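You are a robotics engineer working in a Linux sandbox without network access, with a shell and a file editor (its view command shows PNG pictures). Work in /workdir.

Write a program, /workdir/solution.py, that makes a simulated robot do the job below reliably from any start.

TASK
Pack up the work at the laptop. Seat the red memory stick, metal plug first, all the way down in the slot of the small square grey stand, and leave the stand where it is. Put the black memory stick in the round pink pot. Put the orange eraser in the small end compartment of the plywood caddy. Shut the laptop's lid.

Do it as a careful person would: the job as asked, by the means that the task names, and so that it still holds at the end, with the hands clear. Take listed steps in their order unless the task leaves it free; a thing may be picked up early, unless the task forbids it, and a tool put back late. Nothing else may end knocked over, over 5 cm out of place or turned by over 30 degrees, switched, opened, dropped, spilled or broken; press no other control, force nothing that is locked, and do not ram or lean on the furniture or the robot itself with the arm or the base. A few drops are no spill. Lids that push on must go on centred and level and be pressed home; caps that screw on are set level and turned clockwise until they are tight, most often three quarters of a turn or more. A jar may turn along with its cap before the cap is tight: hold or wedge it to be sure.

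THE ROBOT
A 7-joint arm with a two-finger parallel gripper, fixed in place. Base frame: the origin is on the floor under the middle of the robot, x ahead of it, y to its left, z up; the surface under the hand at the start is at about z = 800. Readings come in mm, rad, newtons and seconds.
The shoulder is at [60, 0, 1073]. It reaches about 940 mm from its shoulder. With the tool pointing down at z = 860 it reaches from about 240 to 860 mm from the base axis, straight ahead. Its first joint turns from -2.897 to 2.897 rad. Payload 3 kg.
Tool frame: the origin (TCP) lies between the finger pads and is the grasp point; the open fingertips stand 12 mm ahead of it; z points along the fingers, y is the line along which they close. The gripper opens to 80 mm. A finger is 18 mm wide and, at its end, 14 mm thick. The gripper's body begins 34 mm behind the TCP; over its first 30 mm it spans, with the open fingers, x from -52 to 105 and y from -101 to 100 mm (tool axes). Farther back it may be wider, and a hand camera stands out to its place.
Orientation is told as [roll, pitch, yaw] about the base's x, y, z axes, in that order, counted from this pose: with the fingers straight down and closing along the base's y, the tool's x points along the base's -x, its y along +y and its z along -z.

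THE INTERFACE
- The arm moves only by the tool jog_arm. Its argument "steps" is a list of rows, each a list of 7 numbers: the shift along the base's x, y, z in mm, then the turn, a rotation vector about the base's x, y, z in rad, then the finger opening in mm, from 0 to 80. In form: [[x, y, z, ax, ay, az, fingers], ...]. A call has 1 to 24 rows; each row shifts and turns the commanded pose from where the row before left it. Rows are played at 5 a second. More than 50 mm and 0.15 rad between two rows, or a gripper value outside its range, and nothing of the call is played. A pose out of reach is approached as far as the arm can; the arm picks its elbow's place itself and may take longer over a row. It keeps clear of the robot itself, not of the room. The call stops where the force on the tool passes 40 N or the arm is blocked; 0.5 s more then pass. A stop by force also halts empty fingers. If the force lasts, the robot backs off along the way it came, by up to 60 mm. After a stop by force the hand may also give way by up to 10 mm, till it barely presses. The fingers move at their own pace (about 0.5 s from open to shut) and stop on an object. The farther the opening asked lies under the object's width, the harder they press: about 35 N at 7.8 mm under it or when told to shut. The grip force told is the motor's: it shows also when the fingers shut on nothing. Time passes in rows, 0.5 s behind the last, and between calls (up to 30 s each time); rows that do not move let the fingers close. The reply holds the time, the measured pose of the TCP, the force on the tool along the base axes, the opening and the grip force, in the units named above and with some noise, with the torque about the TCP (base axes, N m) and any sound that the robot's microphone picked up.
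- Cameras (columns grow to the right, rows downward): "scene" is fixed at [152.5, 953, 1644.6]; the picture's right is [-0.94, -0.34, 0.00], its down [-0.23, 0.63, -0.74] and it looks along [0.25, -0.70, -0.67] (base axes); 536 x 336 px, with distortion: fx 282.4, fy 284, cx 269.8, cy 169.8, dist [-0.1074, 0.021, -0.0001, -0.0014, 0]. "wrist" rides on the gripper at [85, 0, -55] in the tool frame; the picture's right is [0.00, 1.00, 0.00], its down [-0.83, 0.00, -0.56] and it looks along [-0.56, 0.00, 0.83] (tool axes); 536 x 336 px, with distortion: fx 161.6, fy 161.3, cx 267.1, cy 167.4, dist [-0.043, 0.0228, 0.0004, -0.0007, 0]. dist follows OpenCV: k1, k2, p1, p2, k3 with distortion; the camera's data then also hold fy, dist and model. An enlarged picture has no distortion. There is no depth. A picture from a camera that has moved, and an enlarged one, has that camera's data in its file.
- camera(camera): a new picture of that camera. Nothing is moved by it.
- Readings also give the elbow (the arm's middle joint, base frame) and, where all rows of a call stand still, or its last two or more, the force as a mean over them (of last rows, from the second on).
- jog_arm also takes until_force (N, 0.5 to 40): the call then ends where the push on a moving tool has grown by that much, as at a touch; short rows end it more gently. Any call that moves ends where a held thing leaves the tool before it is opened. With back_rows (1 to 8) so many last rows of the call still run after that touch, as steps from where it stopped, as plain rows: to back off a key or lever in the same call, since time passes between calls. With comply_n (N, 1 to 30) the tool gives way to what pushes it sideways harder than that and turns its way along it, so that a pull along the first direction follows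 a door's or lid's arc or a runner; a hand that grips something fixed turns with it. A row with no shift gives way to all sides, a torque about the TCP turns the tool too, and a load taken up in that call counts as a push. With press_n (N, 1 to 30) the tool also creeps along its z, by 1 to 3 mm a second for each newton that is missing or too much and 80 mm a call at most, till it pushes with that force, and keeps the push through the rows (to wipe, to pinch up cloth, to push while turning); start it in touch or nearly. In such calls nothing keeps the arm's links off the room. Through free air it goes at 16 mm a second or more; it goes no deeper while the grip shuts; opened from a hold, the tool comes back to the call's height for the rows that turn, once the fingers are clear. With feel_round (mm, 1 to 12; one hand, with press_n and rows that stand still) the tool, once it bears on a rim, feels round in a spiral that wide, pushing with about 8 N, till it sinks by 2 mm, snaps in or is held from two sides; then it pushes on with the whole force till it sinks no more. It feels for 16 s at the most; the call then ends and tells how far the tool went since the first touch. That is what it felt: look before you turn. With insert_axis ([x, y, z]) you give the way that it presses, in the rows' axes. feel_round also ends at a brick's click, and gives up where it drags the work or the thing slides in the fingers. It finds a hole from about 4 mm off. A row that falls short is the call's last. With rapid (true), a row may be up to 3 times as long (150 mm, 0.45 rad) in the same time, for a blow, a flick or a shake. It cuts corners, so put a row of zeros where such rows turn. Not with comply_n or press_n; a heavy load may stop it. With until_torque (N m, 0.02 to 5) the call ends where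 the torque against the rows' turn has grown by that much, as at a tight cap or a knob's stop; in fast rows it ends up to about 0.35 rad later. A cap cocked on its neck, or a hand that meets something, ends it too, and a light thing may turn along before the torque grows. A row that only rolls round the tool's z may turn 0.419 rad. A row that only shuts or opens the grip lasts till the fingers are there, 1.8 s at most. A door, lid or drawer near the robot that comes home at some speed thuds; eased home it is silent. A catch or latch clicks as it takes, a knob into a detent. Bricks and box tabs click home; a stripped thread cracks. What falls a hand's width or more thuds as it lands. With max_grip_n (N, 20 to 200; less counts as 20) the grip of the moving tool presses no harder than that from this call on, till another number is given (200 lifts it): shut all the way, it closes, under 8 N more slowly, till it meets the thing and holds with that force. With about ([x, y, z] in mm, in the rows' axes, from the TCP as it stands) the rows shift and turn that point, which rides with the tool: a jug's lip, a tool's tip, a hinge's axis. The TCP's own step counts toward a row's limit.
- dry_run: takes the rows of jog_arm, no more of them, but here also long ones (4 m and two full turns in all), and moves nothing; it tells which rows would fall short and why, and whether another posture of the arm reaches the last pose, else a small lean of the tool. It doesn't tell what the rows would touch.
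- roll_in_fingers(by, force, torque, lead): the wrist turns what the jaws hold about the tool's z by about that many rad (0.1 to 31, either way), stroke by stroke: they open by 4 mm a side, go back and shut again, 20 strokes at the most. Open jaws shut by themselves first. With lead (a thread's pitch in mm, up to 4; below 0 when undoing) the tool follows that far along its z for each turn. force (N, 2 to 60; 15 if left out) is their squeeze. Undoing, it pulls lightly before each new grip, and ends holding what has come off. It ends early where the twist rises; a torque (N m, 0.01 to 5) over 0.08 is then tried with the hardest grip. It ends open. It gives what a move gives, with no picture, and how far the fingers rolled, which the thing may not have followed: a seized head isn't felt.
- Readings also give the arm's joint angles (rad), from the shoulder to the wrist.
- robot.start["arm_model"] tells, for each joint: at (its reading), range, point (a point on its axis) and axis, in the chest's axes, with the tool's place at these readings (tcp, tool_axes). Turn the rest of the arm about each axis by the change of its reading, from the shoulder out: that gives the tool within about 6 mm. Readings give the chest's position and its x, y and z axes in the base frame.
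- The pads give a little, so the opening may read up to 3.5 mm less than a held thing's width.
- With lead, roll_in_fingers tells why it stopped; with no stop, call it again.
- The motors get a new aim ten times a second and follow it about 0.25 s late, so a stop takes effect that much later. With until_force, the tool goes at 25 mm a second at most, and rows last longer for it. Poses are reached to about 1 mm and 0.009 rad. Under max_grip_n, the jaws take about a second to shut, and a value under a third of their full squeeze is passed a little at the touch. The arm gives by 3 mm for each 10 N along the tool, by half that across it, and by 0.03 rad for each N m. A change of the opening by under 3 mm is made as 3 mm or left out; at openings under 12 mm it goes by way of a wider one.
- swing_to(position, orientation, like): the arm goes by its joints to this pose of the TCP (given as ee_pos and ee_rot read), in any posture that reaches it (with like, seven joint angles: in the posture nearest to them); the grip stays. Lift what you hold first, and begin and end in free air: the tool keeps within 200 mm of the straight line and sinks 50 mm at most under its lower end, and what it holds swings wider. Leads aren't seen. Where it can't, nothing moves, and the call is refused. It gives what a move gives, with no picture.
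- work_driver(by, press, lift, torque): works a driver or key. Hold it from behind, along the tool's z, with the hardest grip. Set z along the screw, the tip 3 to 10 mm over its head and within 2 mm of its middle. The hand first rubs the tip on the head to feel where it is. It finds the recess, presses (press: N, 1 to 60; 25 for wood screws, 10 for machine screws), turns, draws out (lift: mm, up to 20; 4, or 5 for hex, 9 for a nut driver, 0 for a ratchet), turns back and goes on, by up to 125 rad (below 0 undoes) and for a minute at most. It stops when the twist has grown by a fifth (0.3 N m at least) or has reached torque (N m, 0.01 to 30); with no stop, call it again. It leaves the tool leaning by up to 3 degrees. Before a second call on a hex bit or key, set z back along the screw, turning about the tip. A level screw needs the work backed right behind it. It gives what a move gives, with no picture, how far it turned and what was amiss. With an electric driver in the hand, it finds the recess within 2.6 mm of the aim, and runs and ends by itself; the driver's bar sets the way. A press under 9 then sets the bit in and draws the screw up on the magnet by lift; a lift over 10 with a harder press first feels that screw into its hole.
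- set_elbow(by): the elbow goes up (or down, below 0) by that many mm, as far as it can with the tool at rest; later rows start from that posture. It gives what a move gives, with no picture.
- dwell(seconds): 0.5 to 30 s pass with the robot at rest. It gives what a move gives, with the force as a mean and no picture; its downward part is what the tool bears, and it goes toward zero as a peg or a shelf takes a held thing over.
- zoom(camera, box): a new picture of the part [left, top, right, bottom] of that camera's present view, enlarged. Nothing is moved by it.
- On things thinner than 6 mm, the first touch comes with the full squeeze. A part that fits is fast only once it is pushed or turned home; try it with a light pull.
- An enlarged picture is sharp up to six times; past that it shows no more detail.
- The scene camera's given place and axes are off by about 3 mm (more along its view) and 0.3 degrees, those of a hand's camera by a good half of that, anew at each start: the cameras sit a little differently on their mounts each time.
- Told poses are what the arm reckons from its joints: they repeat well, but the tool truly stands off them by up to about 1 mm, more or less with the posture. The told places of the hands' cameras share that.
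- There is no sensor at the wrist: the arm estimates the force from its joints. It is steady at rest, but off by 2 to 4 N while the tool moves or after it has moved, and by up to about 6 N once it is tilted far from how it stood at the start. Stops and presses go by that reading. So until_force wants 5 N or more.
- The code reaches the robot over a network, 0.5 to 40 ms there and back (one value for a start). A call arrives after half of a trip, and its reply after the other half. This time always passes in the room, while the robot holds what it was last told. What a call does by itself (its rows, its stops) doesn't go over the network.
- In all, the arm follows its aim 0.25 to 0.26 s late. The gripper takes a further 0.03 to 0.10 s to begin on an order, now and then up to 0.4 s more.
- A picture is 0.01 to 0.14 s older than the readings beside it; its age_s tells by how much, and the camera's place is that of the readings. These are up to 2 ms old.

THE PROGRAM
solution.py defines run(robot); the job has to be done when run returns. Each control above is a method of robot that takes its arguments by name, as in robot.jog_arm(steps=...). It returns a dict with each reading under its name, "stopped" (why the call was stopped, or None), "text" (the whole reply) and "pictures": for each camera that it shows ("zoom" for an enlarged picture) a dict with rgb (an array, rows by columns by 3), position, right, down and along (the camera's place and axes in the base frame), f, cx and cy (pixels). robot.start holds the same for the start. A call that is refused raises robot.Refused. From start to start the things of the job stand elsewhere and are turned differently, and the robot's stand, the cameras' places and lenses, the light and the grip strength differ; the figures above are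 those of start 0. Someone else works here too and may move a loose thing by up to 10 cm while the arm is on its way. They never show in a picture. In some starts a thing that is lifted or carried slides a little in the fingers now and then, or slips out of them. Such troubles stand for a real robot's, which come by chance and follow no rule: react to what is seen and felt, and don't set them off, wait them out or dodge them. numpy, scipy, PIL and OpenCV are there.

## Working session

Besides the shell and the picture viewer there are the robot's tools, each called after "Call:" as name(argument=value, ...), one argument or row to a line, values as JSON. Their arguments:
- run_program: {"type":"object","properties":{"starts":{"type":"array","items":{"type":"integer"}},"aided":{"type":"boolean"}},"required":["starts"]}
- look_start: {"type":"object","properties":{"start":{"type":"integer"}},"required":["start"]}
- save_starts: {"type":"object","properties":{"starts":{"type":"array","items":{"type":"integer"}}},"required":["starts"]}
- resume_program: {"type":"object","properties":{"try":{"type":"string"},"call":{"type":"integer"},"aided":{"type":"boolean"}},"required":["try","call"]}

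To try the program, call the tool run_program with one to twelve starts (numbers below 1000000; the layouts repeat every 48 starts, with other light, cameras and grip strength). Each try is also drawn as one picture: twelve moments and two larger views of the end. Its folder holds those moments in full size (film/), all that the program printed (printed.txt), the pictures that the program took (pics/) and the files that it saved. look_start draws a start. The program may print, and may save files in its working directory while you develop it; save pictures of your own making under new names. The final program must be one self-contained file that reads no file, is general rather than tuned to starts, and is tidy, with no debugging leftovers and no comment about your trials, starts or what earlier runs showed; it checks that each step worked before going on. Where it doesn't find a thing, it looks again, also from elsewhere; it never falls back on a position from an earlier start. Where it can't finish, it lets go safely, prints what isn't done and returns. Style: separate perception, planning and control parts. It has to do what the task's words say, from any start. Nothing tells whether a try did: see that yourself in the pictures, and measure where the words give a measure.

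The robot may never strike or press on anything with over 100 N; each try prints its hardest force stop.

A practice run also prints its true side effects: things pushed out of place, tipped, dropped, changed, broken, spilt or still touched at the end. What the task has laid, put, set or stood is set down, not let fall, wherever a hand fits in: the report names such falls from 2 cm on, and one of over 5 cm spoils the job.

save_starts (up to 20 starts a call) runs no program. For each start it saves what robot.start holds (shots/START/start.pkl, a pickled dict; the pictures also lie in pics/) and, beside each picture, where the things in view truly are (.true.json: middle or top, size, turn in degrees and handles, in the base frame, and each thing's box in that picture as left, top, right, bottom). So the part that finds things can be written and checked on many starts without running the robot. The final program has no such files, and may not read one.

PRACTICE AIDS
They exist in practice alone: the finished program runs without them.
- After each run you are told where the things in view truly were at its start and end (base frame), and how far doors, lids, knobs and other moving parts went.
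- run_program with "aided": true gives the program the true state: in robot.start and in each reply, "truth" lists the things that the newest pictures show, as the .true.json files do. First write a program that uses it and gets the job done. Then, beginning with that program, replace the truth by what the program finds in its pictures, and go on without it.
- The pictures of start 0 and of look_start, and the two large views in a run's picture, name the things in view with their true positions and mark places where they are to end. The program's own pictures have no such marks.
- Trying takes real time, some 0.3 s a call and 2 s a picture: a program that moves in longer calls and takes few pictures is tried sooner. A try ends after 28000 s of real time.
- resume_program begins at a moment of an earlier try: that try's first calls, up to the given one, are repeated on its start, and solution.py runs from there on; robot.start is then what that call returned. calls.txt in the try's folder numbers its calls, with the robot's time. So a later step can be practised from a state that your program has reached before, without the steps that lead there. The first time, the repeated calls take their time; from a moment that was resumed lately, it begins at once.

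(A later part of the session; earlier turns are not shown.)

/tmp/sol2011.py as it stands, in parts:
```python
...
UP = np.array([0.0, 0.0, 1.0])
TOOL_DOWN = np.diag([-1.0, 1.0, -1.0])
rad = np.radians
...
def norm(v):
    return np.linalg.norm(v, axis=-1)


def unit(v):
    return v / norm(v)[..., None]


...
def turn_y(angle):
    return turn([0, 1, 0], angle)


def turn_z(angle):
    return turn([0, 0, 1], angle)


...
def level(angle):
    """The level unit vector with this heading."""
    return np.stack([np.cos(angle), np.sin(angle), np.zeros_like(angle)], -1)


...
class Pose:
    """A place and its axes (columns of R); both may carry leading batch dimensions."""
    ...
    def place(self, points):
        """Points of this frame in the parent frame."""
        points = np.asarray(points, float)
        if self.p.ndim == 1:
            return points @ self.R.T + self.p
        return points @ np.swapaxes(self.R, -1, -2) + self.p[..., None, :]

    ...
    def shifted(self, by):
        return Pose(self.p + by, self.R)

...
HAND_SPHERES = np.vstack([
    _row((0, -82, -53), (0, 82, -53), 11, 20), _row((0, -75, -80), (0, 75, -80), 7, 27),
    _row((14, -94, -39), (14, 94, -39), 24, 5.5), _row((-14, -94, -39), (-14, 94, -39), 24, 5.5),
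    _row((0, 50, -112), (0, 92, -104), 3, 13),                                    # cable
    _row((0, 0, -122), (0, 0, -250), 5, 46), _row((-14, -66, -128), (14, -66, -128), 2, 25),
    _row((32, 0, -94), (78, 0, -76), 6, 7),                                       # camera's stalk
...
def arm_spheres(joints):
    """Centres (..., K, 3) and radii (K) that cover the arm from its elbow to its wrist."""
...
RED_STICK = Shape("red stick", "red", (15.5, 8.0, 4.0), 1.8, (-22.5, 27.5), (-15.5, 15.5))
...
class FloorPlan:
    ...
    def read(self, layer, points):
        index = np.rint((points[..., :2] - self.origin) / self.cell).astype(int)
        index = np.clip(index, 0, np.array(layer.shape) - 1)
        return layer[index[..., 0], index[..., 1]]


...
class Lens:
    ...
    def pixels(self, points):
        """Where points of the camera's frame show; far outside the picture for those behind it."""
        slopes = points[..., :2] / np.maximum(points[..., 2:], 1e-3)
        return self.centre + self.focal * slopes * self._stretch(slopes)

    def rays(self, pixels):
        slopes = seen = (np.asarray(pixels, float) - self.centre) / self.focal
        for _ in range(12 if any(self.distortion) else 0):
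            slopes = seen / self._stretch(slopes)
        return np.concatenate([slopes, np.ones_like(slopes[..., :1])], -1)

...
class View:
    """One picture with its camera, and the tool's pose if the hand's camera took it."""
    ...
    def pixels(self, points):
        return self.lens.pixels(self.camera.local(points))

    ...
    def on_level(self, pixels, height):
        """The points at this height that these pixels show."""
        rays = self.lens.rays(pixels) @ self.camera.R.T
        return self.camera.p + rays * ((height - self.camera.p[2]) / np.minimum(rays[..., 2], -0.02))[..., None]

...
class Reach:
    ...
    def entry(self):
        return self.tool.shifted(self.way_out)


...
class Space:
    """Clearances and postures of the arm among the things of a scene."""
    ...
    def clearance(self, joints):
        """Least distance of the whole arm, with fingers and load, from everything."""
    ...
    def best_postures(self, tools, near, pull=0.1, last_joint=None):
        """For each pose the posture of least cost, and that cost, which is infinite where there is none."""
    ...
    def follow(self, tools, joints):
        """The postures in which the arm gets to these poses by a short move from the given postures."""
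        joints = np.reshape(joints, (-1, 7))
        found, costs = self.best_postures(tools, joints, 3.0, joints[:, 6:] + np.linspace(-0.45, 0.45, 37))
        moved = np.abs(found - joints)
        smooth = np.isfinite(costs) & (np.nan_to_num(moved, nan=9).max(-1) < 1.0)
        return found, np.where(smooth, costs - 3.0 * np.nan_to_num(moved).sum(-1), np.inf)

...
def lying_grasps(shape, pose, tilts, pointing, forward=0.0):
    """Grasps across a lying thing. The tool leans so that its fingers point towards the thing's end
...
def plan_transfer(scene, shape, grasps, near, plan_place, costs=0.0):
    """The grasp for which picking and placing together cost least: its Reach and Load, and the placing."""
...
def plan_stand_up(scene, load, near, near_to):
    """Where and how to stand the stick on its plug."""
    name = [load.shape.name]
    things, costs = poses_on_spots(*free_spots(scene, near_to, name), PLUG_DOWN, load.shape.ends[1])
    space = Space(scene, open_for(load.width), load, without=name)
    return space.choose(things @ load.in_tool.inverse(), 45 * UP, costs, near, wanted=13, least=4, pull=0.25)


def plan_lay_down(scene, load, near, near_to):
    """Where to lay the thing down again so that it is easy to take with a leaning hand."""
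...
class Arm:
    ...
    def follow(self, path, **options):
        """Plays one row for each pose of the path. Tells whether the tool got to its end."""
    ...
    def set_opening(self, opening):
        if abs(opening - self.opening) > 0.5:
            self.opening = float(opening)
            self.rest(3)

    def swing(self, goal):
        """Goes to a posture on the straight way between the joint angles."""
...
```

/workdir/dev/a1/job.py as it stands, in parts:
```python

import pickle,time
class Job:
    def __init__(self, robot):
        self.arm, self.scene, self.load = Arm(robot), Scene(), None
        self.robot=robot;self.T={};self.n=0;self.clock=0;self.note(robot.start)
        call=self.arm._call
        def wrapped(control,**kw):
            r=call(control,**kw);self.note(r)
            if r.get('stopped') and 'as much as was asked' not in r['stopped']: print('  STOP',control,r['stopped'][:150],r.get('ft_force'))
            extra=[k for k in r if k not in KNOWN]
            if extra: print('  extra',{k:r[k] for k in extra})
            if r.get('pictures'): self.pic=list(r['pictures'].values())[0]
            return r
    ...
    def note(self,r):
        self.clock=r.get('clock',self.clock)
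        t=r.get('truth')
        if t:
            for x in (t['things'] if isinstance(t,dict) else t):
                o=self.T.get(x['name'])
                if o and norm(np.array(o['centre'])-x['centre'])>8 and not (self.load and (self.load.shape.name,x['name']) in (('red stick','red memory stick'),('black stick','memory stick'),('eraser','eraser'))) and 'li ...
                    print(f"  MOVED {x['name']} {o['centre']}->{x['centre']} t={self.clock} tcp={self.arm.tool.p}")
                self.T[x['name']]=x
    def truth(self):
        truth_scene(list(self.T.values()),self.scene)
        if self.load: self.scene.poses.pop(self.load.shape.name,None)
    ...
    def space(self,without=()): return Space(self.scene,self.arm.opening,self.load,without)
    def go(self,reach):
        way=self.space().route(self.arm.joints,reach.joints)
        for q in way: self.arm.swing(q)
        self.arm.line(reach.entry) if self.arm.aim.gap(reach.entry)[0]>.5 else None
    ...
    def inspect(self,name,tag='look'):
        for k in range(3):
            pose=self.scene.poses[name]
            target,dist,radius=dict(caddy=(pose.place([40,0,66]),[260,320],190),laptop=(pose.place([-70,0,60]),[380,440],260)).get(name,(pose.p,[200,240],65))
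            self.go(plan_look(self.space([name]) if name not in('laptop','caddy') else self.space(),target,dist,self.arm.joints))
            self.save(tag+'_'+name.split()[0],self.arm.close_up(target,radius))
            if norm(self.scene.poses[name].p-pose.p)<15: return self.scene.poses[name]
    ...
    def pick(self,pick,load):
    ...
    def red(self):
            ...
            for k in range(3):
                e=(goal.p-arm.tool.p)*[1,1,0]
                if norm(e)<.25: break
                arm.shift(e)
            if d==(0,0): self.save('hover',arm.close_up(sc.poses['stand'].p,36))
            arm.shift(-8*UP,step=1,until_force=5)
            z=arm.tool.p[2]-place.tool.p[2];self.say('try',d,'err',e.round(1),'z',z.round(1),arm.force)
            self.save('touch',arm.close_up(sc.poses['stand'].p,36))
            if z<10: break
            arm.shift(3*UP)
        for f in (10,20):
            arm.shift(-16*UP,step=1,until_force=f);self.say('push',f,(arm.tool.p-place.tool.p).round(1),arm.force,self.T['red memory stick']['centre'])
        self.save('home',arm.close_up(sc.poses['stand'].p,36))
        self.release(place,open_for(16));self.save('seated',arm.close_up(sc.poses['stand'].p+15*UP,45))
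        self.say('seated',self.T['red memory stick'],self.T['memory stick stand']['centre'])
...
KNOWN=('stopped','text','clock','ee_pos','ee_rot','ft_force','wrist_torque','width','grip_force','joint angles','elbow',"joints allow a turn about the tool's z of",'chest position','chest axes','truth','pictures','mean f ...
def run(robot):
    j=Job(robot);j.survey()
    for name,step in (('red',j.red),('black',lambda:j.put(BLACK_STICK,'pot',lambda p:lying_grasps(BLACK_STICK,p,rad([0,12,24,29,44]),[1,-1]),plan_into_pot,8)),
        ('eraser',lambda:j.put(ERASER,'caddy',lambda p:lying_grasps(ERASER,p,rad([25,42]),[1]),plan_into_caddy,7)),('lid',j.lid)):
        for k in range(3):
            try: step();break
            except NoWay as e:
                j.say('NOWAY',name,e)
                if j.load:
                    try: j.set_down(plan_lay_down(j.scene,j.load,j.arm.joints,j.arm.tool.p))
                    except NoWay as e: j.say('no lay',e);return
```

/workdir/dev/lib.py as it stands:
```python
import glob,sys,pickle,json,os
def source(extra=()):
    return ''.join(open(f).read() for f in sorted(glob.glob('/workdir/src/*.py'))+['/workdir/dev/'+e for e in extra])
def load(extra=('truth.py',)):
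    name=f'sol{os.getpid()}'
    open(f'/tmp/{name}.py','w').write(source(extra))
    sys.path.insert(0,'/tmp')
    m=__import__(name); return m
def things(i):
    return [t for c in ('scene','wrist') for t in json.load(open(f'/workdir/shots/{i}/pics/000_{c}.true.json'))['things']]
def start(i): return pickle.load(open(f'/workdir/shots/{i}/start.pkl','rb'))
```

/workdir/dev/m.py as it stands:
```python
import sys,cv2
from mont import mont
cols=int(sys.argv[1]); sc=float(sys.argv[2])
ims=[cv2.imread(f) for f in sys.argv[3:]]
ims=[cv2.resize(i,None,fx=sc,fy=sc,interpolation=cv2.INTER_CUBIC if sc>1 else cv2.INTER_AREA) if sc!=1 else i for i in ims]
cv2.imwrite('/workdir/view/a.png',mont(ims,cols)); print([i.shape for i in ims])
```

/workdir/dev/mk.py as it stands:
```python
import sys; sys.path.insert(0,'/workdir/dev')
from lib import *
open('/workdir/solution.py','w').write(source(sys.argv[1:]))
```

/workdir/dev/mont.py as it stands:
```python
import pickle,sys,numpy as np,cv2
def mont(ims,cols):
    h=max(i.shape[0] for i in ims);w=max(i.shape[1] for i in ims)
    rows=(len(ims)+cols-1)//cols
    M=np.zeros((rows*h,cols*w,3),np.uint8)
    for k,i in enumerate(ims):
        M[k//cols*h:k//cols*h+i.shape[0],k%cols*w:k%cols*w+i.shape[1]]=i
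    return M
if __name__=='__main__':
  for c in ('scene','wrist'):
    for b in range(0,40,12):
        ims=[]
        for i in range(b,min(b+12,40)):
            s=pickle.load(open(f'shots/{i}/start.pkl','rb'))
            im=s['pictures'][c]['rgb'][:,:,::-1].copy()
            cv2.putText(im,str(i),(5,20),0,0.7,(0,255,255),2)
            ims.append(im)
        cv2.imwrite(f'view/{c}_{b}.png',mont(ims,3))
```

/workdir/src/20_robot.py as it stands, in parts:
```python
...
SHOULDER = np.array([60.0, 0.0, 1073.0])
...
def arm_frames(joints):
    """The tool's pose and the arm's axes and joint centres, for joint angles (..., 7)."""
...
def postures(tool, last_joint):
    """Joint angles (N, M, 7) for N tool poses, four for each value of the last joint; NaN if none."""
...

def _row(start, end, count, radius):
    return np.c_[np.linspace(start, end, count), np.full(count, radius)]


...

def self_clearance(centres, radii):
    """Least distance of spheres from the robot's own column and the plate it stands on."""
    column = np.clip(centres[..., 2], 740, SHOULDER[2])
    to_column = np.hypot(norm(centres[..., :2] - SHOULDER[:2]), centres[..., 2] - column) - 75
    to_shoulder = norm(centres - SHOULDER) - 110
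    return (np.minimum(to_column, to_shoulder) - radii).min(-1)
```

View /workdir/view/a.png

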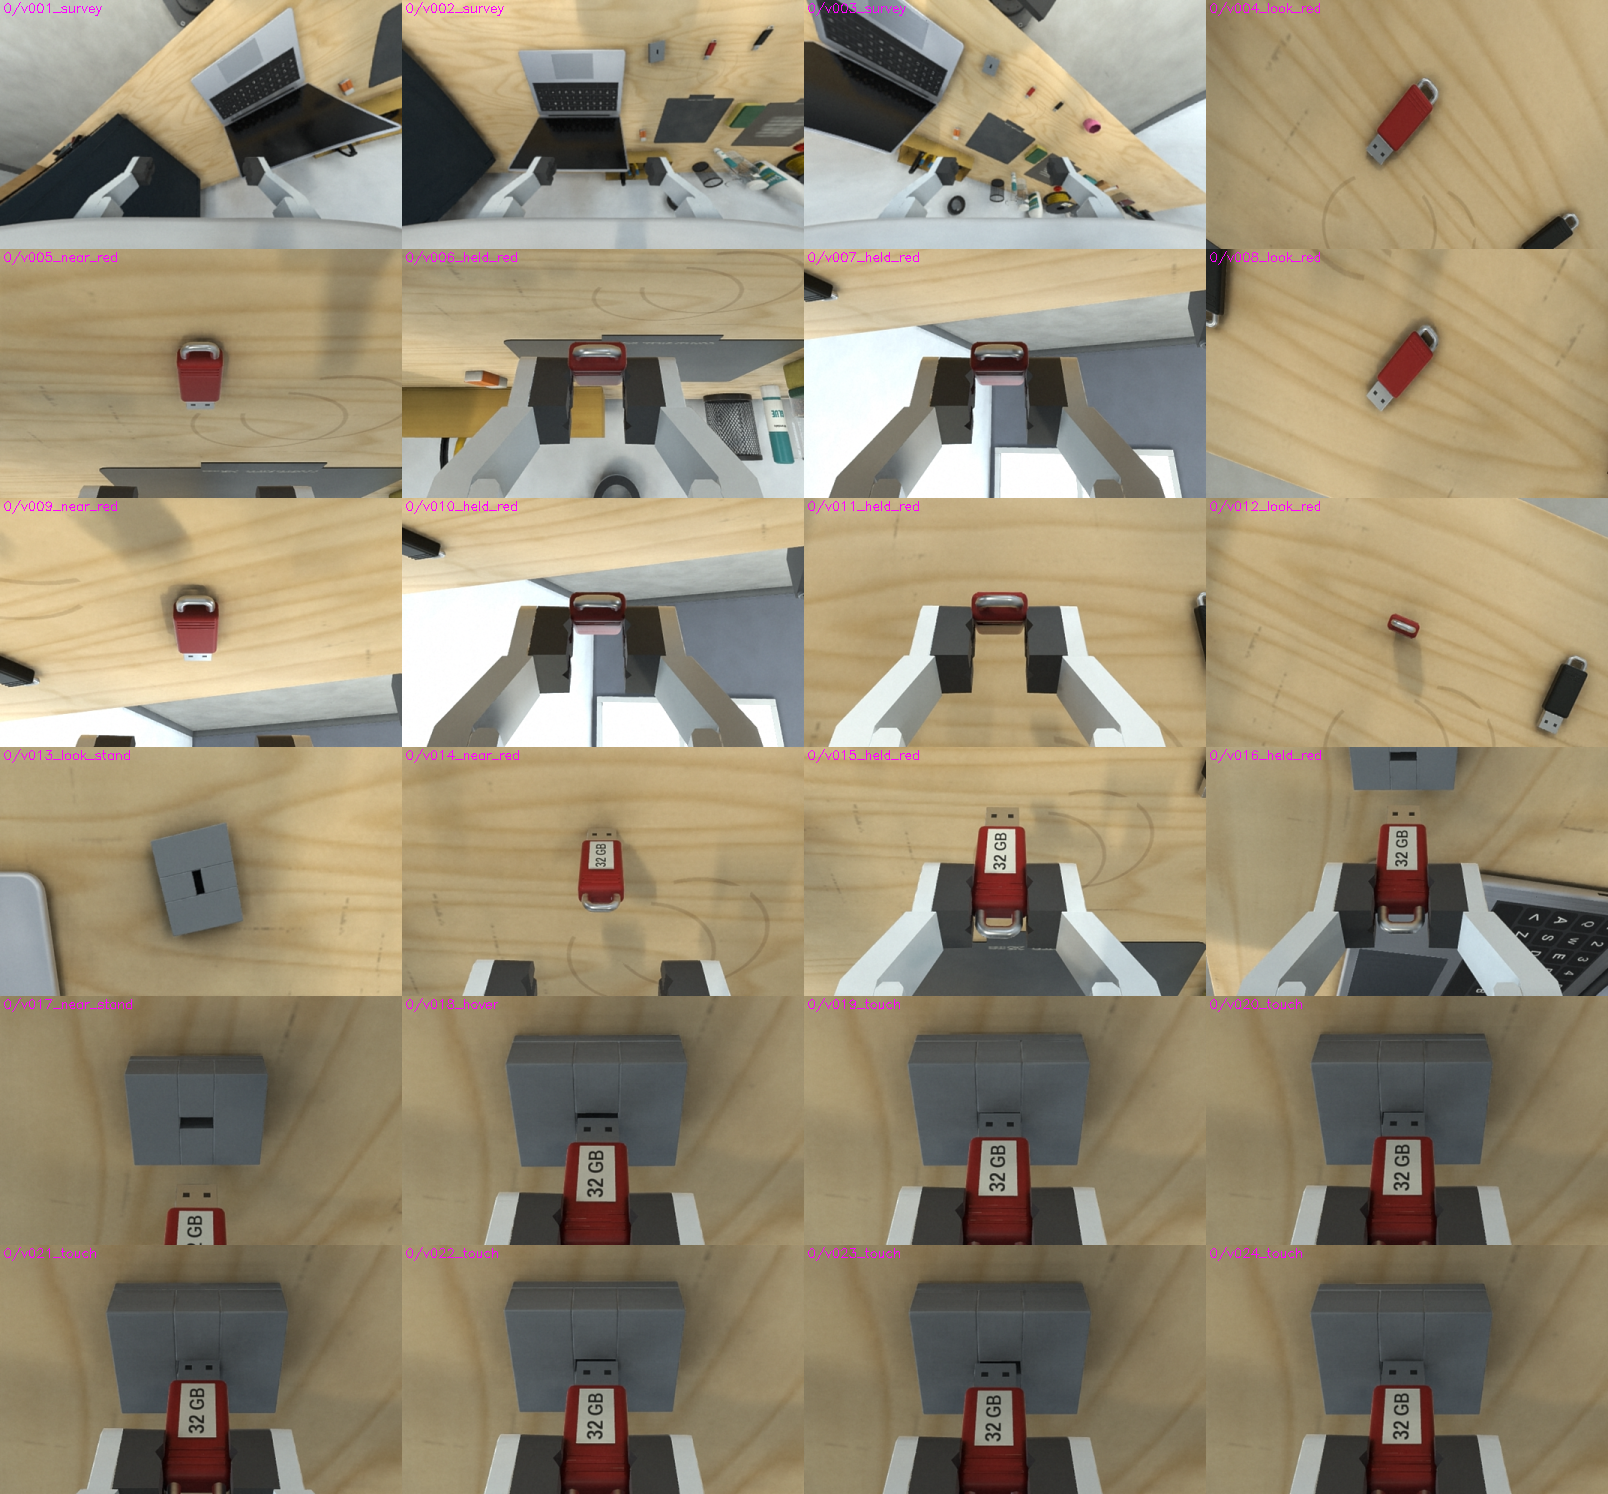

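```bash
cd /workdir && python3 - <<'E'
s=open('dev/a1/job.py').read()
s=s.replace("import pickle,time\n","import pickle,time\nLOG=open('log.txt','w')\ndef print(*a,**k): LOG.write(' '.join(map(str,a))+'\\n');LOG.flush()\n")
s=s.replace("""            r=call(control,**kw);self.note(r)
""","""            q0=self.arm.joints
            try: r=call(control,**kw)
            except NoWay:
                q1=np.array(kw['like']);Q=q0+np.linspace(0,1,11)[:,None]*(q1-q0)
                print('  REFUSED',q0.round(2),q1.round(2),self.arm.tool.p,np.round(kw['position']),'gap',self.space().clearance(Q).round(0));raise
            self.note(r)
            if control=='swing_to':
                q1=np.array(kw['like']);Q=q0+np.linspace(0,1,11)[:,None]*(q1-q0)
                open('swings.txt','a').write(f"{q0.round(2)} {q1.round(2)} {np.round(kw['position'])} got {(self.arm.joints-q1).round(2)} gap {self.space().clearance(Q).min():.0f} t {self.clock}\\n")
""")
s=s.replace("extra=[k for k in r if k not in KNOWN]","extra=[k for k in r if k not in KNOWN and 'times;' not in k and 'stopped in' not in k]")
s=s.replace("and 'lid' not in x['name']:","and 'lid' not in x['name'] and 'lead' not in x['name']:")
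s=s.replace("if z<10: break","if z<11.3: break")
open('dev/a1/job.py','w').write(s)
open('dev/a1/only_red.py','w').write('''
def run(robot):
    j=Job(robot);j.truth()
    sh=RED_STICK;sc=j.scene
    for name in (sh.name,):
        pose=j.inspect(sh.name);q=j.arm.joints
        try: pick,load,place=plan_transfer(sc,sh,lying_grasps(sh,pose,rad([24,29,44,47]),[1]),q,lambda l,n:plan_stand_up(sc,l,n,pose.p))
        except NoWay: pick,load,place=plan_transfer(sc,sh,lying_grasps(sh,pose,rad([0]),[1],14),q,lambda l,n:plan_lay_down(sc,l,n,pose.p))
        j.arm.set_opening(34)
        print('goal',pick.joints.round(2),pick.entry.p)
        try: j.go(pick)
        except NoWay: pass
        for h in (0,10,20,40,60,100,150):
            t=pick.entry.shifted(h*UP);q,c=j.space().follow(t[None],pick.joints)
            try: j.arm.swing(q[0]);print('ok at',h);break
            except NoWay: pass
        # how low may a swing end over bare bench
        for h in (100,60,40,30,20,10,5):
            t=Pose(sc.poses['laptop'].place([-130,620,h]),turn_z(1.2)@TOOL_DOWN);q,c=j.space().best_postures(t[None],j.arm.joints)
            try: j.arm.swing(q[0]);print('bare ok',h)
            except NoWay: break
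''')
E
python3 dev/mk.py truth.py a1/job.py a1/only_red.py
```

```text
(no output)
```

Call:
run_program(
  starts=[1,2],
  aided=true,
)

```text
start 1: the program ran to its end; ended at 22 s after 18 calls; force stops 0; side effects: none; picture: runs/011_start1/film.png
truly, at the start (base frame, mm): red memory stick middle [238.0, 252.0, 804.0], turned -45.0 degrees; memory stick stand middle [518.0, 274.0, 808.0], turned 126.0 degrees; memory stick middle [138.0, 323.0, 804.0], turned -45.0 degrees; printed pot middle [249.0, 342.0, 822.0], turned -142.0 degrees; eraser middle [539.0, 376.0, 806.0], turned -152.0 degrees; plywood caddy middle [617.0, 618.0, 833.0], turned -45.0 degrees; laptop lid middle [684.0, 138.0, 919.0], turned to 100.0 degrees (shut 0.0, open 125.0); full white filament spool middle [353.0, 806.0, 1273.0], turned -45.0 degrees; sponge middle [233.0, 559.0, 816.0]
truly, at the end (base frame, mm): red memory stick middle [238.0, 252.0, 804.0], turned -45.0 degrees; memory stick stand middle [518.0, 274.0, 808.0], turned 126.0 degrees; memory stick middle [138.0, 323.0, 804.0], turned -45.0 degrees; printed pot middle [249.0, 342.0, 822.0], turned -142.0 degrees; eraser middle [539.0, 376.0, 806.0], turned -152.0 degrees; plywood caddy middle [617.0, 618.0, 833.0], turned -45.0 degrees; laptop lid middle [684.0, 138.0, 919.0], turned to 100.0 degrees (shut 0.0, open 125.0); sponge middle [233.0, 559.0, 816.0]; clean print sheet middle [384.0, 462.0, 801.0], turned -45.0 degrees; used print sheet middle [136.0, 738.0, 801.0], turned -45.0 degrees; glue stick middle [360.0, 714.0, 848.0], turned -45.0 degrees; beaker of water middle [328.0, 803.0, 847.0], turned -45.0 degrees; printed block middle [-60.0, 859.0, 811.0], turned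 -45.0 degrees
truly, parts that move: laptop lid turns from 0 (shut) to 125 (open) degrees: 100 at the start, 100 to 100 on the way, 100 at the end; pliers handle turns from 0 (shut) to 28 (open) degrees: 0 at the start, 0 to 0 on the way, 0 at the end

start 2: the program ran to its end; ended at 16 s after 16 calls; force stops 1, the hardest at 40 N; side effects: none; picture: runs/011_start2/film.png
truly, at the start (base frame, mm): red memory stick middle [308.0, 181.0, 804.0], turned -45.0 degrees; memory stick stand middle [462.0, 178.0, 808.0], turned 170.0 degrees; memory stick middle [209.0, 252.0, 804.0], turned -45.0 degrees; printed pot middle [25.0, 419.0, 822.0], turned 68.0 degrees; eraser middle [596.0, 449.0, 806.0], turned -55.0 degrees; plywood caddy middle [759.0, 470.0, 833.0], turned 134.0 degrees; laptop lid middle [755.0, 67.0, 919.0], turned to 100.0 degrees (shut 0.0, open 125.0)
truly, at the end (base frame, mm): red memory stick middle [308.0, 181.0, 804.0], turned -45.0 degrees; memory stick stand middle [462.0, 178.0, 808.0], turned 170.0 degrees; memory stick middle [209.0, 252.0, 804.0], turned -45.0 degrees; eraser middle [596.0, 449.0, 806.0], turned -55.0 degrees; plywood caddy middle [759.0, 470.0, 833.0], turned 134.0 degrees; laptop lid middle [755.0, 67.0, 919.0], turned to 100.0 degrees (shut 0.0, open 125.0); clean print sheet middle [455.0, 391.0, 801.0], turned -45.0 degrees; sponge middle [304.0, 488.0, 816.0]; laptop middle [665.0, -23.0, 805.0], turned -45.0 degrees
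truly, parts that move: laptop lid turns from 0 (shut) to 125 (open) degrees: 100 at the start, 100 to 100 on the way, 100 at the end
```

```bash
cd /workdir && cat runs/011_start*/log.txt | cut -c1-260
```

```text
goal [ 0.06 -0.46  1.43  2.96  2.46  0.17 -1.67] [223.92938369 237.92938369 860.56154268]
  REFUSED [ 0.25 -0.45  1.04  2.94  1.83  0.3  -0.96] [ 0.06 -0.46  1.43  2.96  2.46  0.17 -1.67] [255.2 286.9 905.6] [224. 238. 861.] gap [55. 51. 48. 45. 43. 42. 40. 33. 27. 21. 15.]
  REFUSED [ 0.25 -0.45  1.04  2.94  1.83  0.3  -0.96] [ 0.06 -0.46  1.43  2.96  2.46  0.17 -1.67] [255.2 286.9 905.6] [224. 238. 861.] gap [55. 51. 48. 45. 43. 42. 40. 33. 27. 21. 15.]
ok at 10
bare ok 100
bare ok 60
bare ok 40
bare ok 30
bare ok 20
bare ok 10
bare ok 5
goal [ 2.71  0.6  -1.78  2.93  1.1   0.67 -0.89] [305.87867966 178.87867966 858.5       ]
  REFUSED [ 1.82  0.68 -1.61  2.53  0.45  1.48 -0.47] [ 2.52  1.27 -2.45  2.44  0.68  1.82 -0.96] [345.   41.6 915.3] [ 306.  179. 1178.] gap [60. 60. 60. 60. 60. 60. 60. 60. 60. 60. 60.]
  REFUSED [ 1.82  0.68 -1.61  2.53  0.45  1.48 -0.47] [ 2.71  0.6  -1.78  2.93  1.1   0.67 -0.89] [345.   41.6 915.3] [306. 179. 858.] gap [60. 60. 60. 60. 60. 55. 48. 44. 41. 40. 41.]
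  REFUSED [ 1.82  0.68 -1.61  2.53  0.45  1.48 -0.47] [ 2.72  0.72 -1.79  2.93  1.14  0.79 -0.91] [345.   41.6 915.3] [306. 179. 868.] gap [60. 60. 60. 60. 60. 58. 52. 49. 48. 48. 50.]
  REFUSED [ 2.29  0.73 -1.72  2.74  0.79  1.16 -0.68] [ 2.74  0.79 -1.82  2.93  1.14  0.86 -0.91] [329.2 128.9 880.4] [306. 179. 879.] gap [60. 60. 58. 57. 56. 56. 56. 56. 57. 58. 60.]
  REFUSED [ 2.29  0.73 -1.72  2.74  0.79  1.16 -0.68] [ 2.74  0.97 -1.84  2.92  1.16  1.05 -0.94] [329.2 128.9 880.4] [306. 179. 898.] gap [60. 60. 60. 60. 60. 60. 60. 60. 60. 60. 60.]
  REFUSED [ 2.29  0.73 -1.72  2.74  0.79  1.16 -0.68] [ 2.75  1.07 -1.9   2.91  1.14  1.16 -0.94] [329.2 128.9 880.4] [306. 179. 918.] gap [60. 60. 60. 60. 60. 60. 60. 60. 60. 60. 60.]
  REFUSED [ 2.29  0.73 -1.72  2.74  0.79  1.16 -0.68] [ 2.71  1.26 -1.99  2.87  1.09  1.38 -0.96] [329.2 128.9 880.4] [306. 179. 958.] gap [60. 60. 60. 60. 60. 60. 60. 60. 60. 60. 60.]
  REFUSED [ 2.29  0.73 -1.72  2.74  0.79  1.16 -0.68] [ 2.68  1.32 -2.12  2.8   0.97  1.51 -0.96] [329.2 128.9 880.4] [ 306.  179. 1009.] gap [60. 60. 60. 60. 60. 60. 60. 60. 60. 60. 60.]
  STOP swing_to the force on the tool passed its limit at 40 N (the readings are from after the stop); the commanded pose is now the measured one [-0.6, -1.6, 0.5]
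  extra {'stops so far': '1, the hardest at 40 N'}
```

```bash
cd /workdir && cat runs/011_start2/swings.txt | cut -c1-200; python3 dev/m.py 3 1 shots/{0,7,24,3,8,11}/pics/000_scene.png; cp view/a.png view/b.png; ls runs/011_start2/film | tr '\n' ' '
```

```text
[ 0.44 -0.4   0.05  2.04  0.02  1.5   0.48] [ 0.42 -0.32  0.08  2.77  0.04  0.69  0.47] [391. 179. 949.] got [ 0. -0.  0.  0.  0. -0.  0.] gap 60 t 2.2
[ 0.42 -0.32  0.08  2.77  0.04  0.69  0.47] [ 0.43 -0.41  0.07  2.72  0.04  0.83  0.47] [391. 180. 989.] got [-0.01 -0.    0.01  0.    0.01 -0.   -0.  ] gap 60 t 8.7
[ 0.42 -0.41  0.08  2.73  0.04  0.83  0.46] [ 1.12  0.15 -0.76  2.63  0.26  1.16 -0.01] [306. 110. 845.] got [-0.06 -0.01  0.06 -0.   -0.01 -0.    0.01] gap 32 t 10.7
[ 1.06  0.14 -0.7   2.63  0.24  1.16 -0.  ] [ 1.82  0.71 -1.61  2.53  0.47  1.49 -0.49] [345.  42. 915.] got [-0.   -0.02  0.   -0.   -0.02 -0.01  0.02] gap 25 t 12.9
[ 1.82  0.68 -1.61  2.53  0.45  1.48 -0.47] [ 2.28  0.74 -1.71  2.73  0.79  1.17 -0.69] [330. 129. 880.] got [ 0.01 -0.01 -0.01  0.   -0.   -0.01  0.01] gap 60 t 14.3
[ 2.29  0.73 -1.72  2.74  0.79  1.16 -0.68] [ 1.94  0.33 -1.05  2.68  0.37  0.87 -0.32] [269. 206. 808.] got [ 0.07  0.14 -0.19  0.01  0.12  0.11 -0.12] gap -7 t 16.0
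[(336, 536, 3), (336, 536, 3), (336, 536, 3), (336, 536, 3), (336, 536, 3), (336, 536, 3)]
00_0s.png 01_0s.png 02_7s.png 03_7s.png 04_7s.png 05_7s.png 06_13s.png 07_13s.png 08_13s.png 09_13s.png 10_16s.png 11_16s.png 
```

View /workdir/view/b.png

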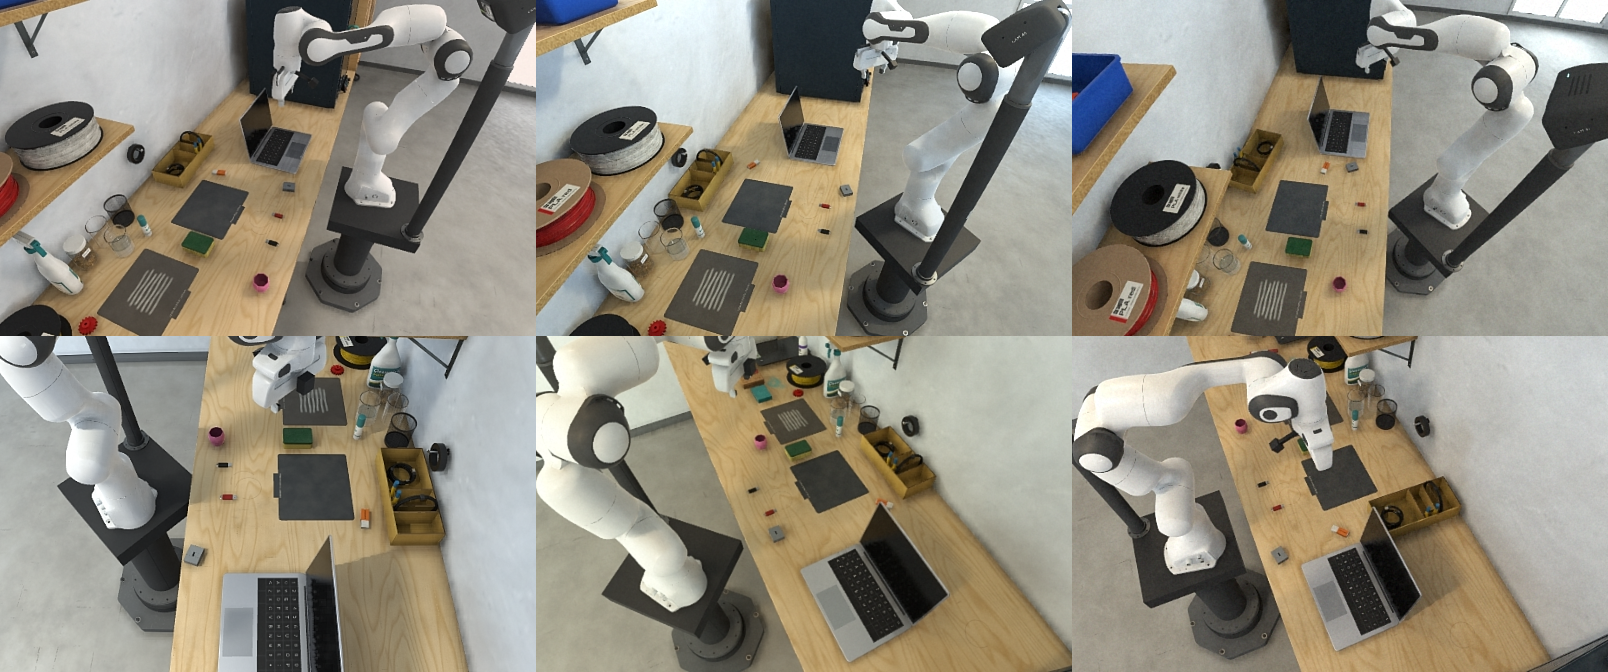

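View /workdir/runs/011_start2/film.png

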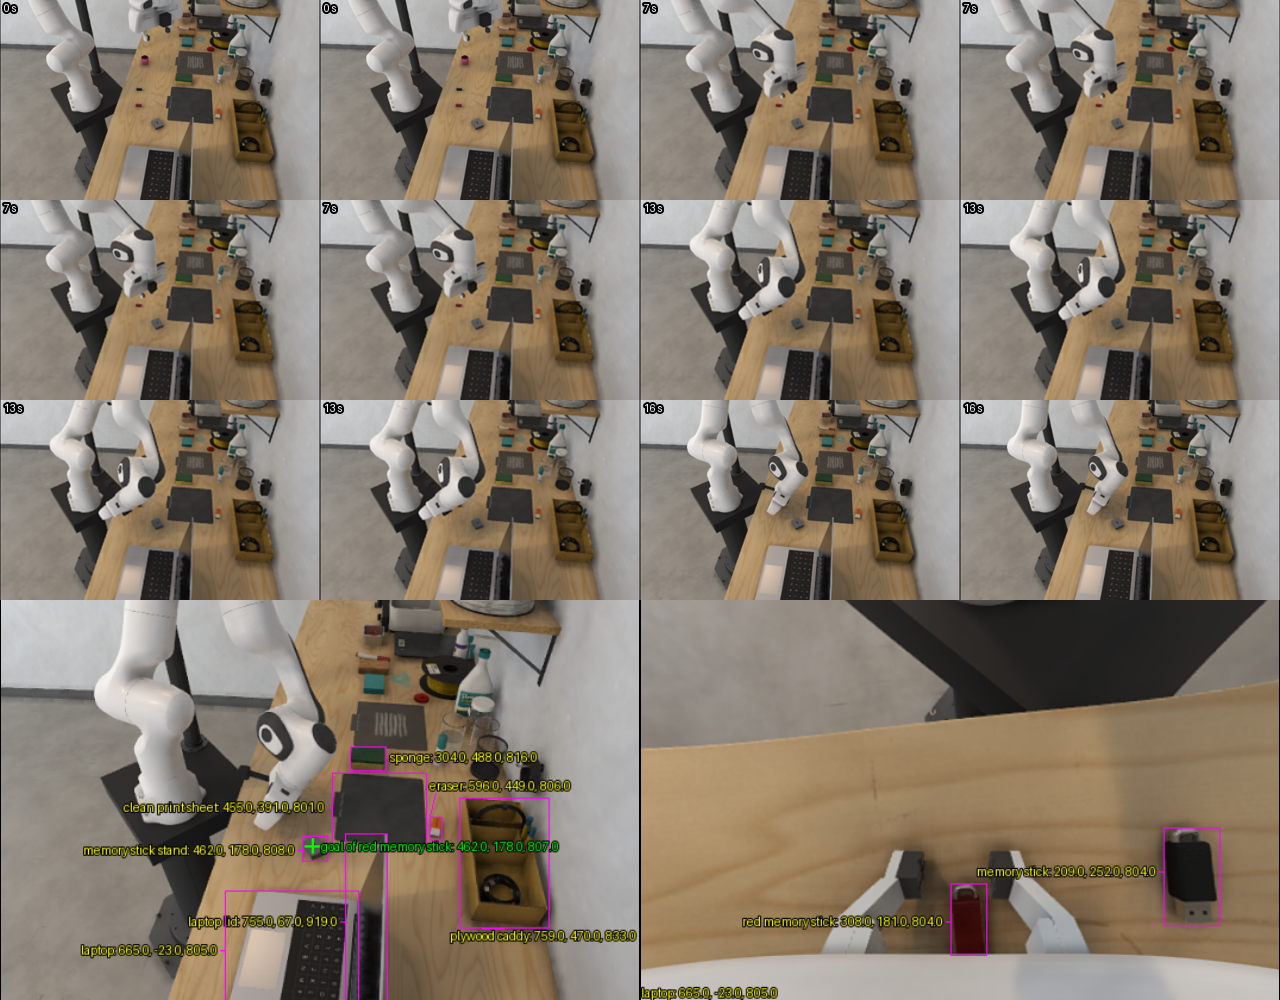

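```bash
cd /workdir/dev && cat > t6.py <<'E'
from lib import *; S=load(); import numpy as np
def tri(obs):
    A=np.zeros((3,3));b=np.zeros(3)
    for i,px in obs:
        v=S.View(start(i)['pictures']['scene']);d=S.unit(v.camera.R@v.lens.rays(px));M=np.eye(3)-np.outer(d,d);A+=M;b+=M@v.camera.p
    p=np.linalg.solve(A,b);return p.round(),[ (S.View(start(i)['pictures']['scene']).pixels(p)-px).round() for i,px in obs]
print(tri([(0,(411,233)),(7,(389,279)),(24,(389,258)),(3,(135,107)),(11,(69,192))]))
print(tri([(0,(499,67)),(7,(481,103)),(24,(491,150))]))
print(tri([(0,(507,15)),(7,(490,42)),(24,(512,105))]))
for px in [(327,202),(420,207),(417,245),(340,167)]: print(S.View(start(0)['pictures']['scene']).on_level(np.array(px),740.).round())
E
python3 t6.py
```

```text
(array([-168.,  165.,  739.]), [array([ 2., -2.]), array([ 1., -4.]), array([-7.,  3.]), array([ 0., -2.]), array([-1.,  4.])])
(array([-159.,  150., 1404.]), [array([-2., -3.]), array([ 2., -1.]), array([-2.,  5.])])
(array([-128.,  156., 1517.]), [array([-1., -1.]), array([ 3., -1.]), array([-3.,  2.])])
[189. 127. 740.]
[-198.   24.  740.]
[-181.  227.  740.]
[ 173. -114.  740.]
```

```bash
cd /workdir && python3 - <<'E'
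s=open('src/20_robot.py').read()
old=s[s.index('def self_clearance'):]
new='''def self_clearance(centres, radii):
    """Least distance of spheres from the robot's own column, shoulder and mast."""
    least = np.inf
    for (x, y), low, high, radius in OWN_POSTS:
        along = centres[..., 2] - np.clip(centres[..., 2], low, high)
        least = np.minimum(least, np.sqrt((centres[..., 0] - x) ** 2 + (centres[..., 1] - y) ** 2 + along ** 2) - radius)
    return (least - radii).min(-1)
'''
s=s.replace(old,new)
s=s.replace('''def _row(''','''# Upright capsules (place, bottom, top, radius): the column, the shoulder, the mast and its head.
OWN_POSTS = (((60, 0), 740, 1073, 75), ((60, 0), 1073, 1073, 110), ((-165, 158), 740, 1500, 35),
             ((-135, 155), 1500, 1600, 100))


def _row(''')
open('src/20_robot.py','w').write(s)
open('dev/a1/probe.py','w').write('''
def run(robot):
    j=Job(robot);j.truth();arm=j.arm;arm.set_opening(34);sp=j.space();rs=np.random.default_rng(int(arm.tool.p[0]));out=[]
    global OWN_POSTS
    posts=OWN_POSTS
    def room(Q):
        global OWN_POSTS
        OWN_POSTS=[(a,b,c,r-12) for a,b,c,r in posts];g=sp.clearance(Q);OWN_POSTS=posts;return g
    yaw=j.scene.poses['bench'].yaw;t0=time.time()
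    while len(out)<330:
        p=SHOULDER*[1,1,0]+rs.uniform(230,400)*level(yaw+rs.uniform(-.7,.9))+rs.uniform(850,960)*UP
        R=turn_z(rs.uniform(0,6.3))@turn_y(rs.uniform(-1.3,1.3))@TOOL_DOWN
        Q=postures(Pose(p,R)[None],Space.LAST_JOINT_VALUES)[0];Q=Q[~np.isnan(Q[:,0])]
        if not len(Q): continue
        Q=Q[(arm_frames(Q)[1]['elbow'][:,2]>1150)&(room(Q)>8)&(np.abs(Q-arm.joints).max(1)<1.7)&(Q[:,3]>2.5)]
        if not len(Q): continue
        q1=Q[rs.integers(len(Q))];q0=arm.joints
        if room(q0+np.linspace(0,1,30)[:,None]*(q1-q0))[3:].min()<8: continue
        n=int(np.ceil(np.abs(q1-q0).max()/.45))
        for k in range(1,n+1):
            q=q0+k/n*(q1-q0);a=arm.joints
            try: arm.swing(q);out.append((1,a,q,arm.joints))
            except NoWay as e: out.append((0,a,q,str(e)));break
    pickle.dump(out,open('probe.pkl','wb'))
''')
E
python3 dev/mk.py truth.py a1/job.py a1/probe.py
```

```text
(no output)
```

Call:
run_program(
  starts=[9,13],
  aided=true,
)

```text
start 9: the program ran to its end; ended at 421 s after 333 calls; force stops 0; side effects: none; picture: runs/012_start9/film.png
truly, at the start (base frame, mm): red memory stick middle [344.0, 146.0, 804.0], turned -45.0 degrees; memory stick stand middle [452.0, 161.0, 808.0], turned -66.0 degrees; memory stick middle [245.0, 216.0, 804.0], turned -45.0 degrees; printed pot middle [49.0, 408.0, 822.0], turned 95.0 degrees; eraser middle [504.0, 70.0, 806.0], turned 148.0 degrees; plywood caddy middle [724.0, 512.0, 833.0], turned -45.0 degrees; laptop lid middle [790.0, 32.0, 919.0], turned to 100.0 degrees (shut 0.0, open 125.0); clean print sheet middle [490.0, 356.0, 801.0], turned -45.0 degrees
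truly, at the end (base frame, mm): red memory stick middle [344.0, 146.0, 804.0], turned -45.0 degrees; memory stick stand middle [452.0, 161.0, 808.0], turned -66.0 degrees; memory stick middle [245.0, 216.0, 804.0], turned -45.0 degrees; printed pot middle [49.0, 408.0, 822.0], turned 95.0 degrees; eraser middle [504.0, 70.0, 806.0], turned 148.0 degrees; plywood caddy middle [724.0, 512.0, 833.0], turned -45.0 degrees; laptop lid middle [790.0, 32.0, 919.0], turned to 100.0 degrees (shut 0.0, open 125.0); sponge middle [339.0, 453.0, 816.0]; clean print sheet middle [490.0, 356.0, 801.0], turned -45.0 degrees
truly, parts that move: laptop lid turns from 0 (shut) to 125 (open) degrees: 100 at the start, 100 to 100 on the way, 100 at the end; pliers handle turns from 0 (shut) to 28 (open) degrees: 0 at the start, 0 to 0 on the way, 0 at the end

start 13: the program ran to its end; ended at 436 s after 333 calls; force stops 0; side effects: none; picture: runs/012_start13/film.png
truly, at the start (base frame, mm): red memory stick middle [346.0, 210.0, 804.0], turned -90.0 degrees; memory stick stand middle [397.0, 117.0, 808.0], turned -149.0 degrees; memory stick middle [326.0, 330.0, 804.0], turned -90.0 degrees; printed pot middle [289.0, 392.0, 822.0], turned -177.0 degrees; eraser middle [777.0, -6.0, 806.0], turned -73.0 degrees; plywood caddy middle [874.0, 200.0, 833.0], turned -90.0 degrees; laptop lid middle [581.0, -187.0, 919.0], turned to 100.0 degrees (shut 0.0, open 125.0); laptop middle [454.0, -187.0, 805.0], turned -90.0 degrees
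truly, at the end (base frame, mm): red memory stick middle [346.0, 210.0, 804.0], turned -90.0 degrees; memory stick stand middle [397.0, 117.0, 808.0], turned -149.0 degrees; memory stick middle [326.0, 330.0, 804.0], turned -90.0 degrees; printed pot middle [289.0, 392.0, 822.0], turned -177.0 degrees; eraser middle [777.0, -6.0, 806.0], turned -73.0 degrees; plywood caddy middle [874.0, 200.0, 833.0], turned -90.0 degrees; laptop lid middle [581.0, -187.0, 919.0], turned to 100.0 degrees (shut 0.0, open 125.0); laptop middle [454.0, -187.0, 805.0], turned -90.0 degrees
truly, parts that move: laptop lid turns from 0 (shut) to 125 (open) degrees: 100 at the start, 100 to 100 on the way, 100 at the end; pliers handle turns from 0 (shut) to 28 (open) degrees: 0 at the start, 0 to 0 on the way, 0 at the end
```

```bash
cd /workdir/dev && cat > t7.py <<'E'
from lib import *; S=load(); import numpy as np
np.set_printoptions(linewidth=200,suppress=True)
D=[x for s in (9,13) for x in pickle.load(open(f'../runs/012_start{s}/probe.pkl','rb'))]
ok=np.array([d[0] for d in D])>0;Q=np.array([d[2] for d in D]);print(ok.sum(),(~ok).sum(),set(d[3] for d in D if not d[0]))
T,f=S.arm_frames(Q);H=T.place(S.HAND_SPHERES[:,:3]);r=S.HAND_SPHERES[:,3];c,ra=S.arm_spheres(Q)
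def post(C,r,k):
    (x,y),lo,hi,R=S.OWN_POSTS[k];return (np.sqrt((C[...,0]-x)**2+(C[...,1]-y)**2+(C[...,2]-np.clip(C[...,2],lo,hi))**2)-R-r).min(-1)
hf=(S.norm(H[:,:,None]-c[:,None,4:10])-r[:,None]-ra[4:10]);hf[:,H.shape[1]*0+np.where(S.HAND_SPHERES[:,2]<-125)[0]]=99
up=S.SHOULDER+np.linspace(0,1,6)[:,None,None]*(f['elbow']-S.SHOULDER);hu=(S.norm(H[None]-up[:,:,None])-r-60).min((0,2))
F=np.c_[post(H,r,0),post(H,r,1),post(c[:,:10],ra[:10],0),post(c[:,:10],ra[:10],1),post(c,ra,2),hf.min((1,2)),hu]
print('hand-col hand-sh arm-col arm-sh mast hand-fore hand-upper')
print('ok pct',np.percentile(F[ok],[0,1,5,20],axis=0).round(0));print('Q range ok',Q[ok].min(0).round(2),Q[ok].max(0).round(2))
for q,x,d in zip(Q[~ok],F[~ok],np.array([d[1] for d in D])[~ok]): print(q.round(2),x.round(0))
E
python3 t7.py | head -90
```

```text
645 19 {'the robot refused to move (it found no way there; nothing moved)'}
hand-col hand-sh arm-col arm-sh mast hand-fore hand-upper
ok pct [[ 46.  17.  33.  -2.  -3.  77.  67.]
 [ 61.  42.  50.  16.  15.  79.  87.]
 [ 84.  63.  76.  42.  49.  83. 106.]
 [120. 101. 104.  70. 113.  95. 142.]]
Q range ok [-2.64 -1.35 -2.47  2.41 -2.84 -0.57 -3.63] [2.79 1.31 2.79 3.03 2.84 2.21 2.04]
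[ 0.49  1.3   1.75  2.73 -1.23  2.49 -3.07] [ 89.  76.  89.  54.  -3.  65. 119.]
[-0.26  1.11  1.68  2.84 -1.22  1.3  -3.37] [134. 125.  62.  27. 154.  99. 175.]
[-1.38 -0.08  1.16  2.87 -1.41 -0.19  1.92] [153. 118.  46.  11. 231.  92. 153.]
[-1.51  0.69  1.06  2.94 -2.44 -0.33  0.94] [ 52.  25.  48.  22. 360.  87.  66.]
[-1.43  0.32  1.21  2.88 -1.8  -0.09  0.99] [118.  88.  44.   9. 304.  95. 128.]
[-1.34  0.3   1.22  2.89 -1.76  0.01  0.93] [118.  92.  41.   6. 297.  98. 134.]
[-1.4   0.31  1.25  2.86 -1.77  0.02  0.89] [133.  99.  49.  14. 298.  98. 141.]
[-0.68 -1.16  1.53  2.57 -2.42 -0.31  0.68] [168. 135. 164. 129.   2.  88. 152.]
[ 0.23 -0.26  1.14  2.9  -2.42 -0.01 -2.74] [59. 33. 67. 33. 44. 97. 82.]
[-1.59  0.68  1.45  2.94 -2.69  0.38 -1.33] [ 44.  11.  45.  13. 317.  99.  61.]
[-1.19  0.73  1.66  2.93 -2.23  0.84 -1.26] [107.  72.  55.  20. 275.  99. 122.]
[-1.47  0.68  1.87  2.88 -1.43  0.3   0.46] [166. 131.  42.   7. 310.  99. 177.]
[-1.26  0.86  1.7   2.85 -1.63  0.4   0.18] [161. 126.  49.  14. 327.  99. 174.]
[-1.41  0.59  2.01  2.84 -2.1  -0.04  0.99] [112.  77.  71.  36. 287.  97. 119.]
[ 2.79  0.57 -2.07  2.9   0.89  0.69  1.94] [182. 150. 125.  90.  -1.  99. 200.]
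[-0.78 -1.28  1.69  2.89  0.31  1.05  1.73] [ 98.  90. 128.  95.  33.  99. 140.]
[-2.02  1.08  1.62  2.84 -2.02  0.81  1.4 ] [149. 114.  65.  30. 363.  99. 164.]
[ 0.85 -0.46 -1.48  2.83 -1.6   0.77 -1.15] [184. 149.  54.  19. 259.  99. 199.]
[ 0.86 -0.97 -1.69  2.85 -1.5   0.39 -0.29] [172. 137.  49.  14. 322.  99. 184.]
```

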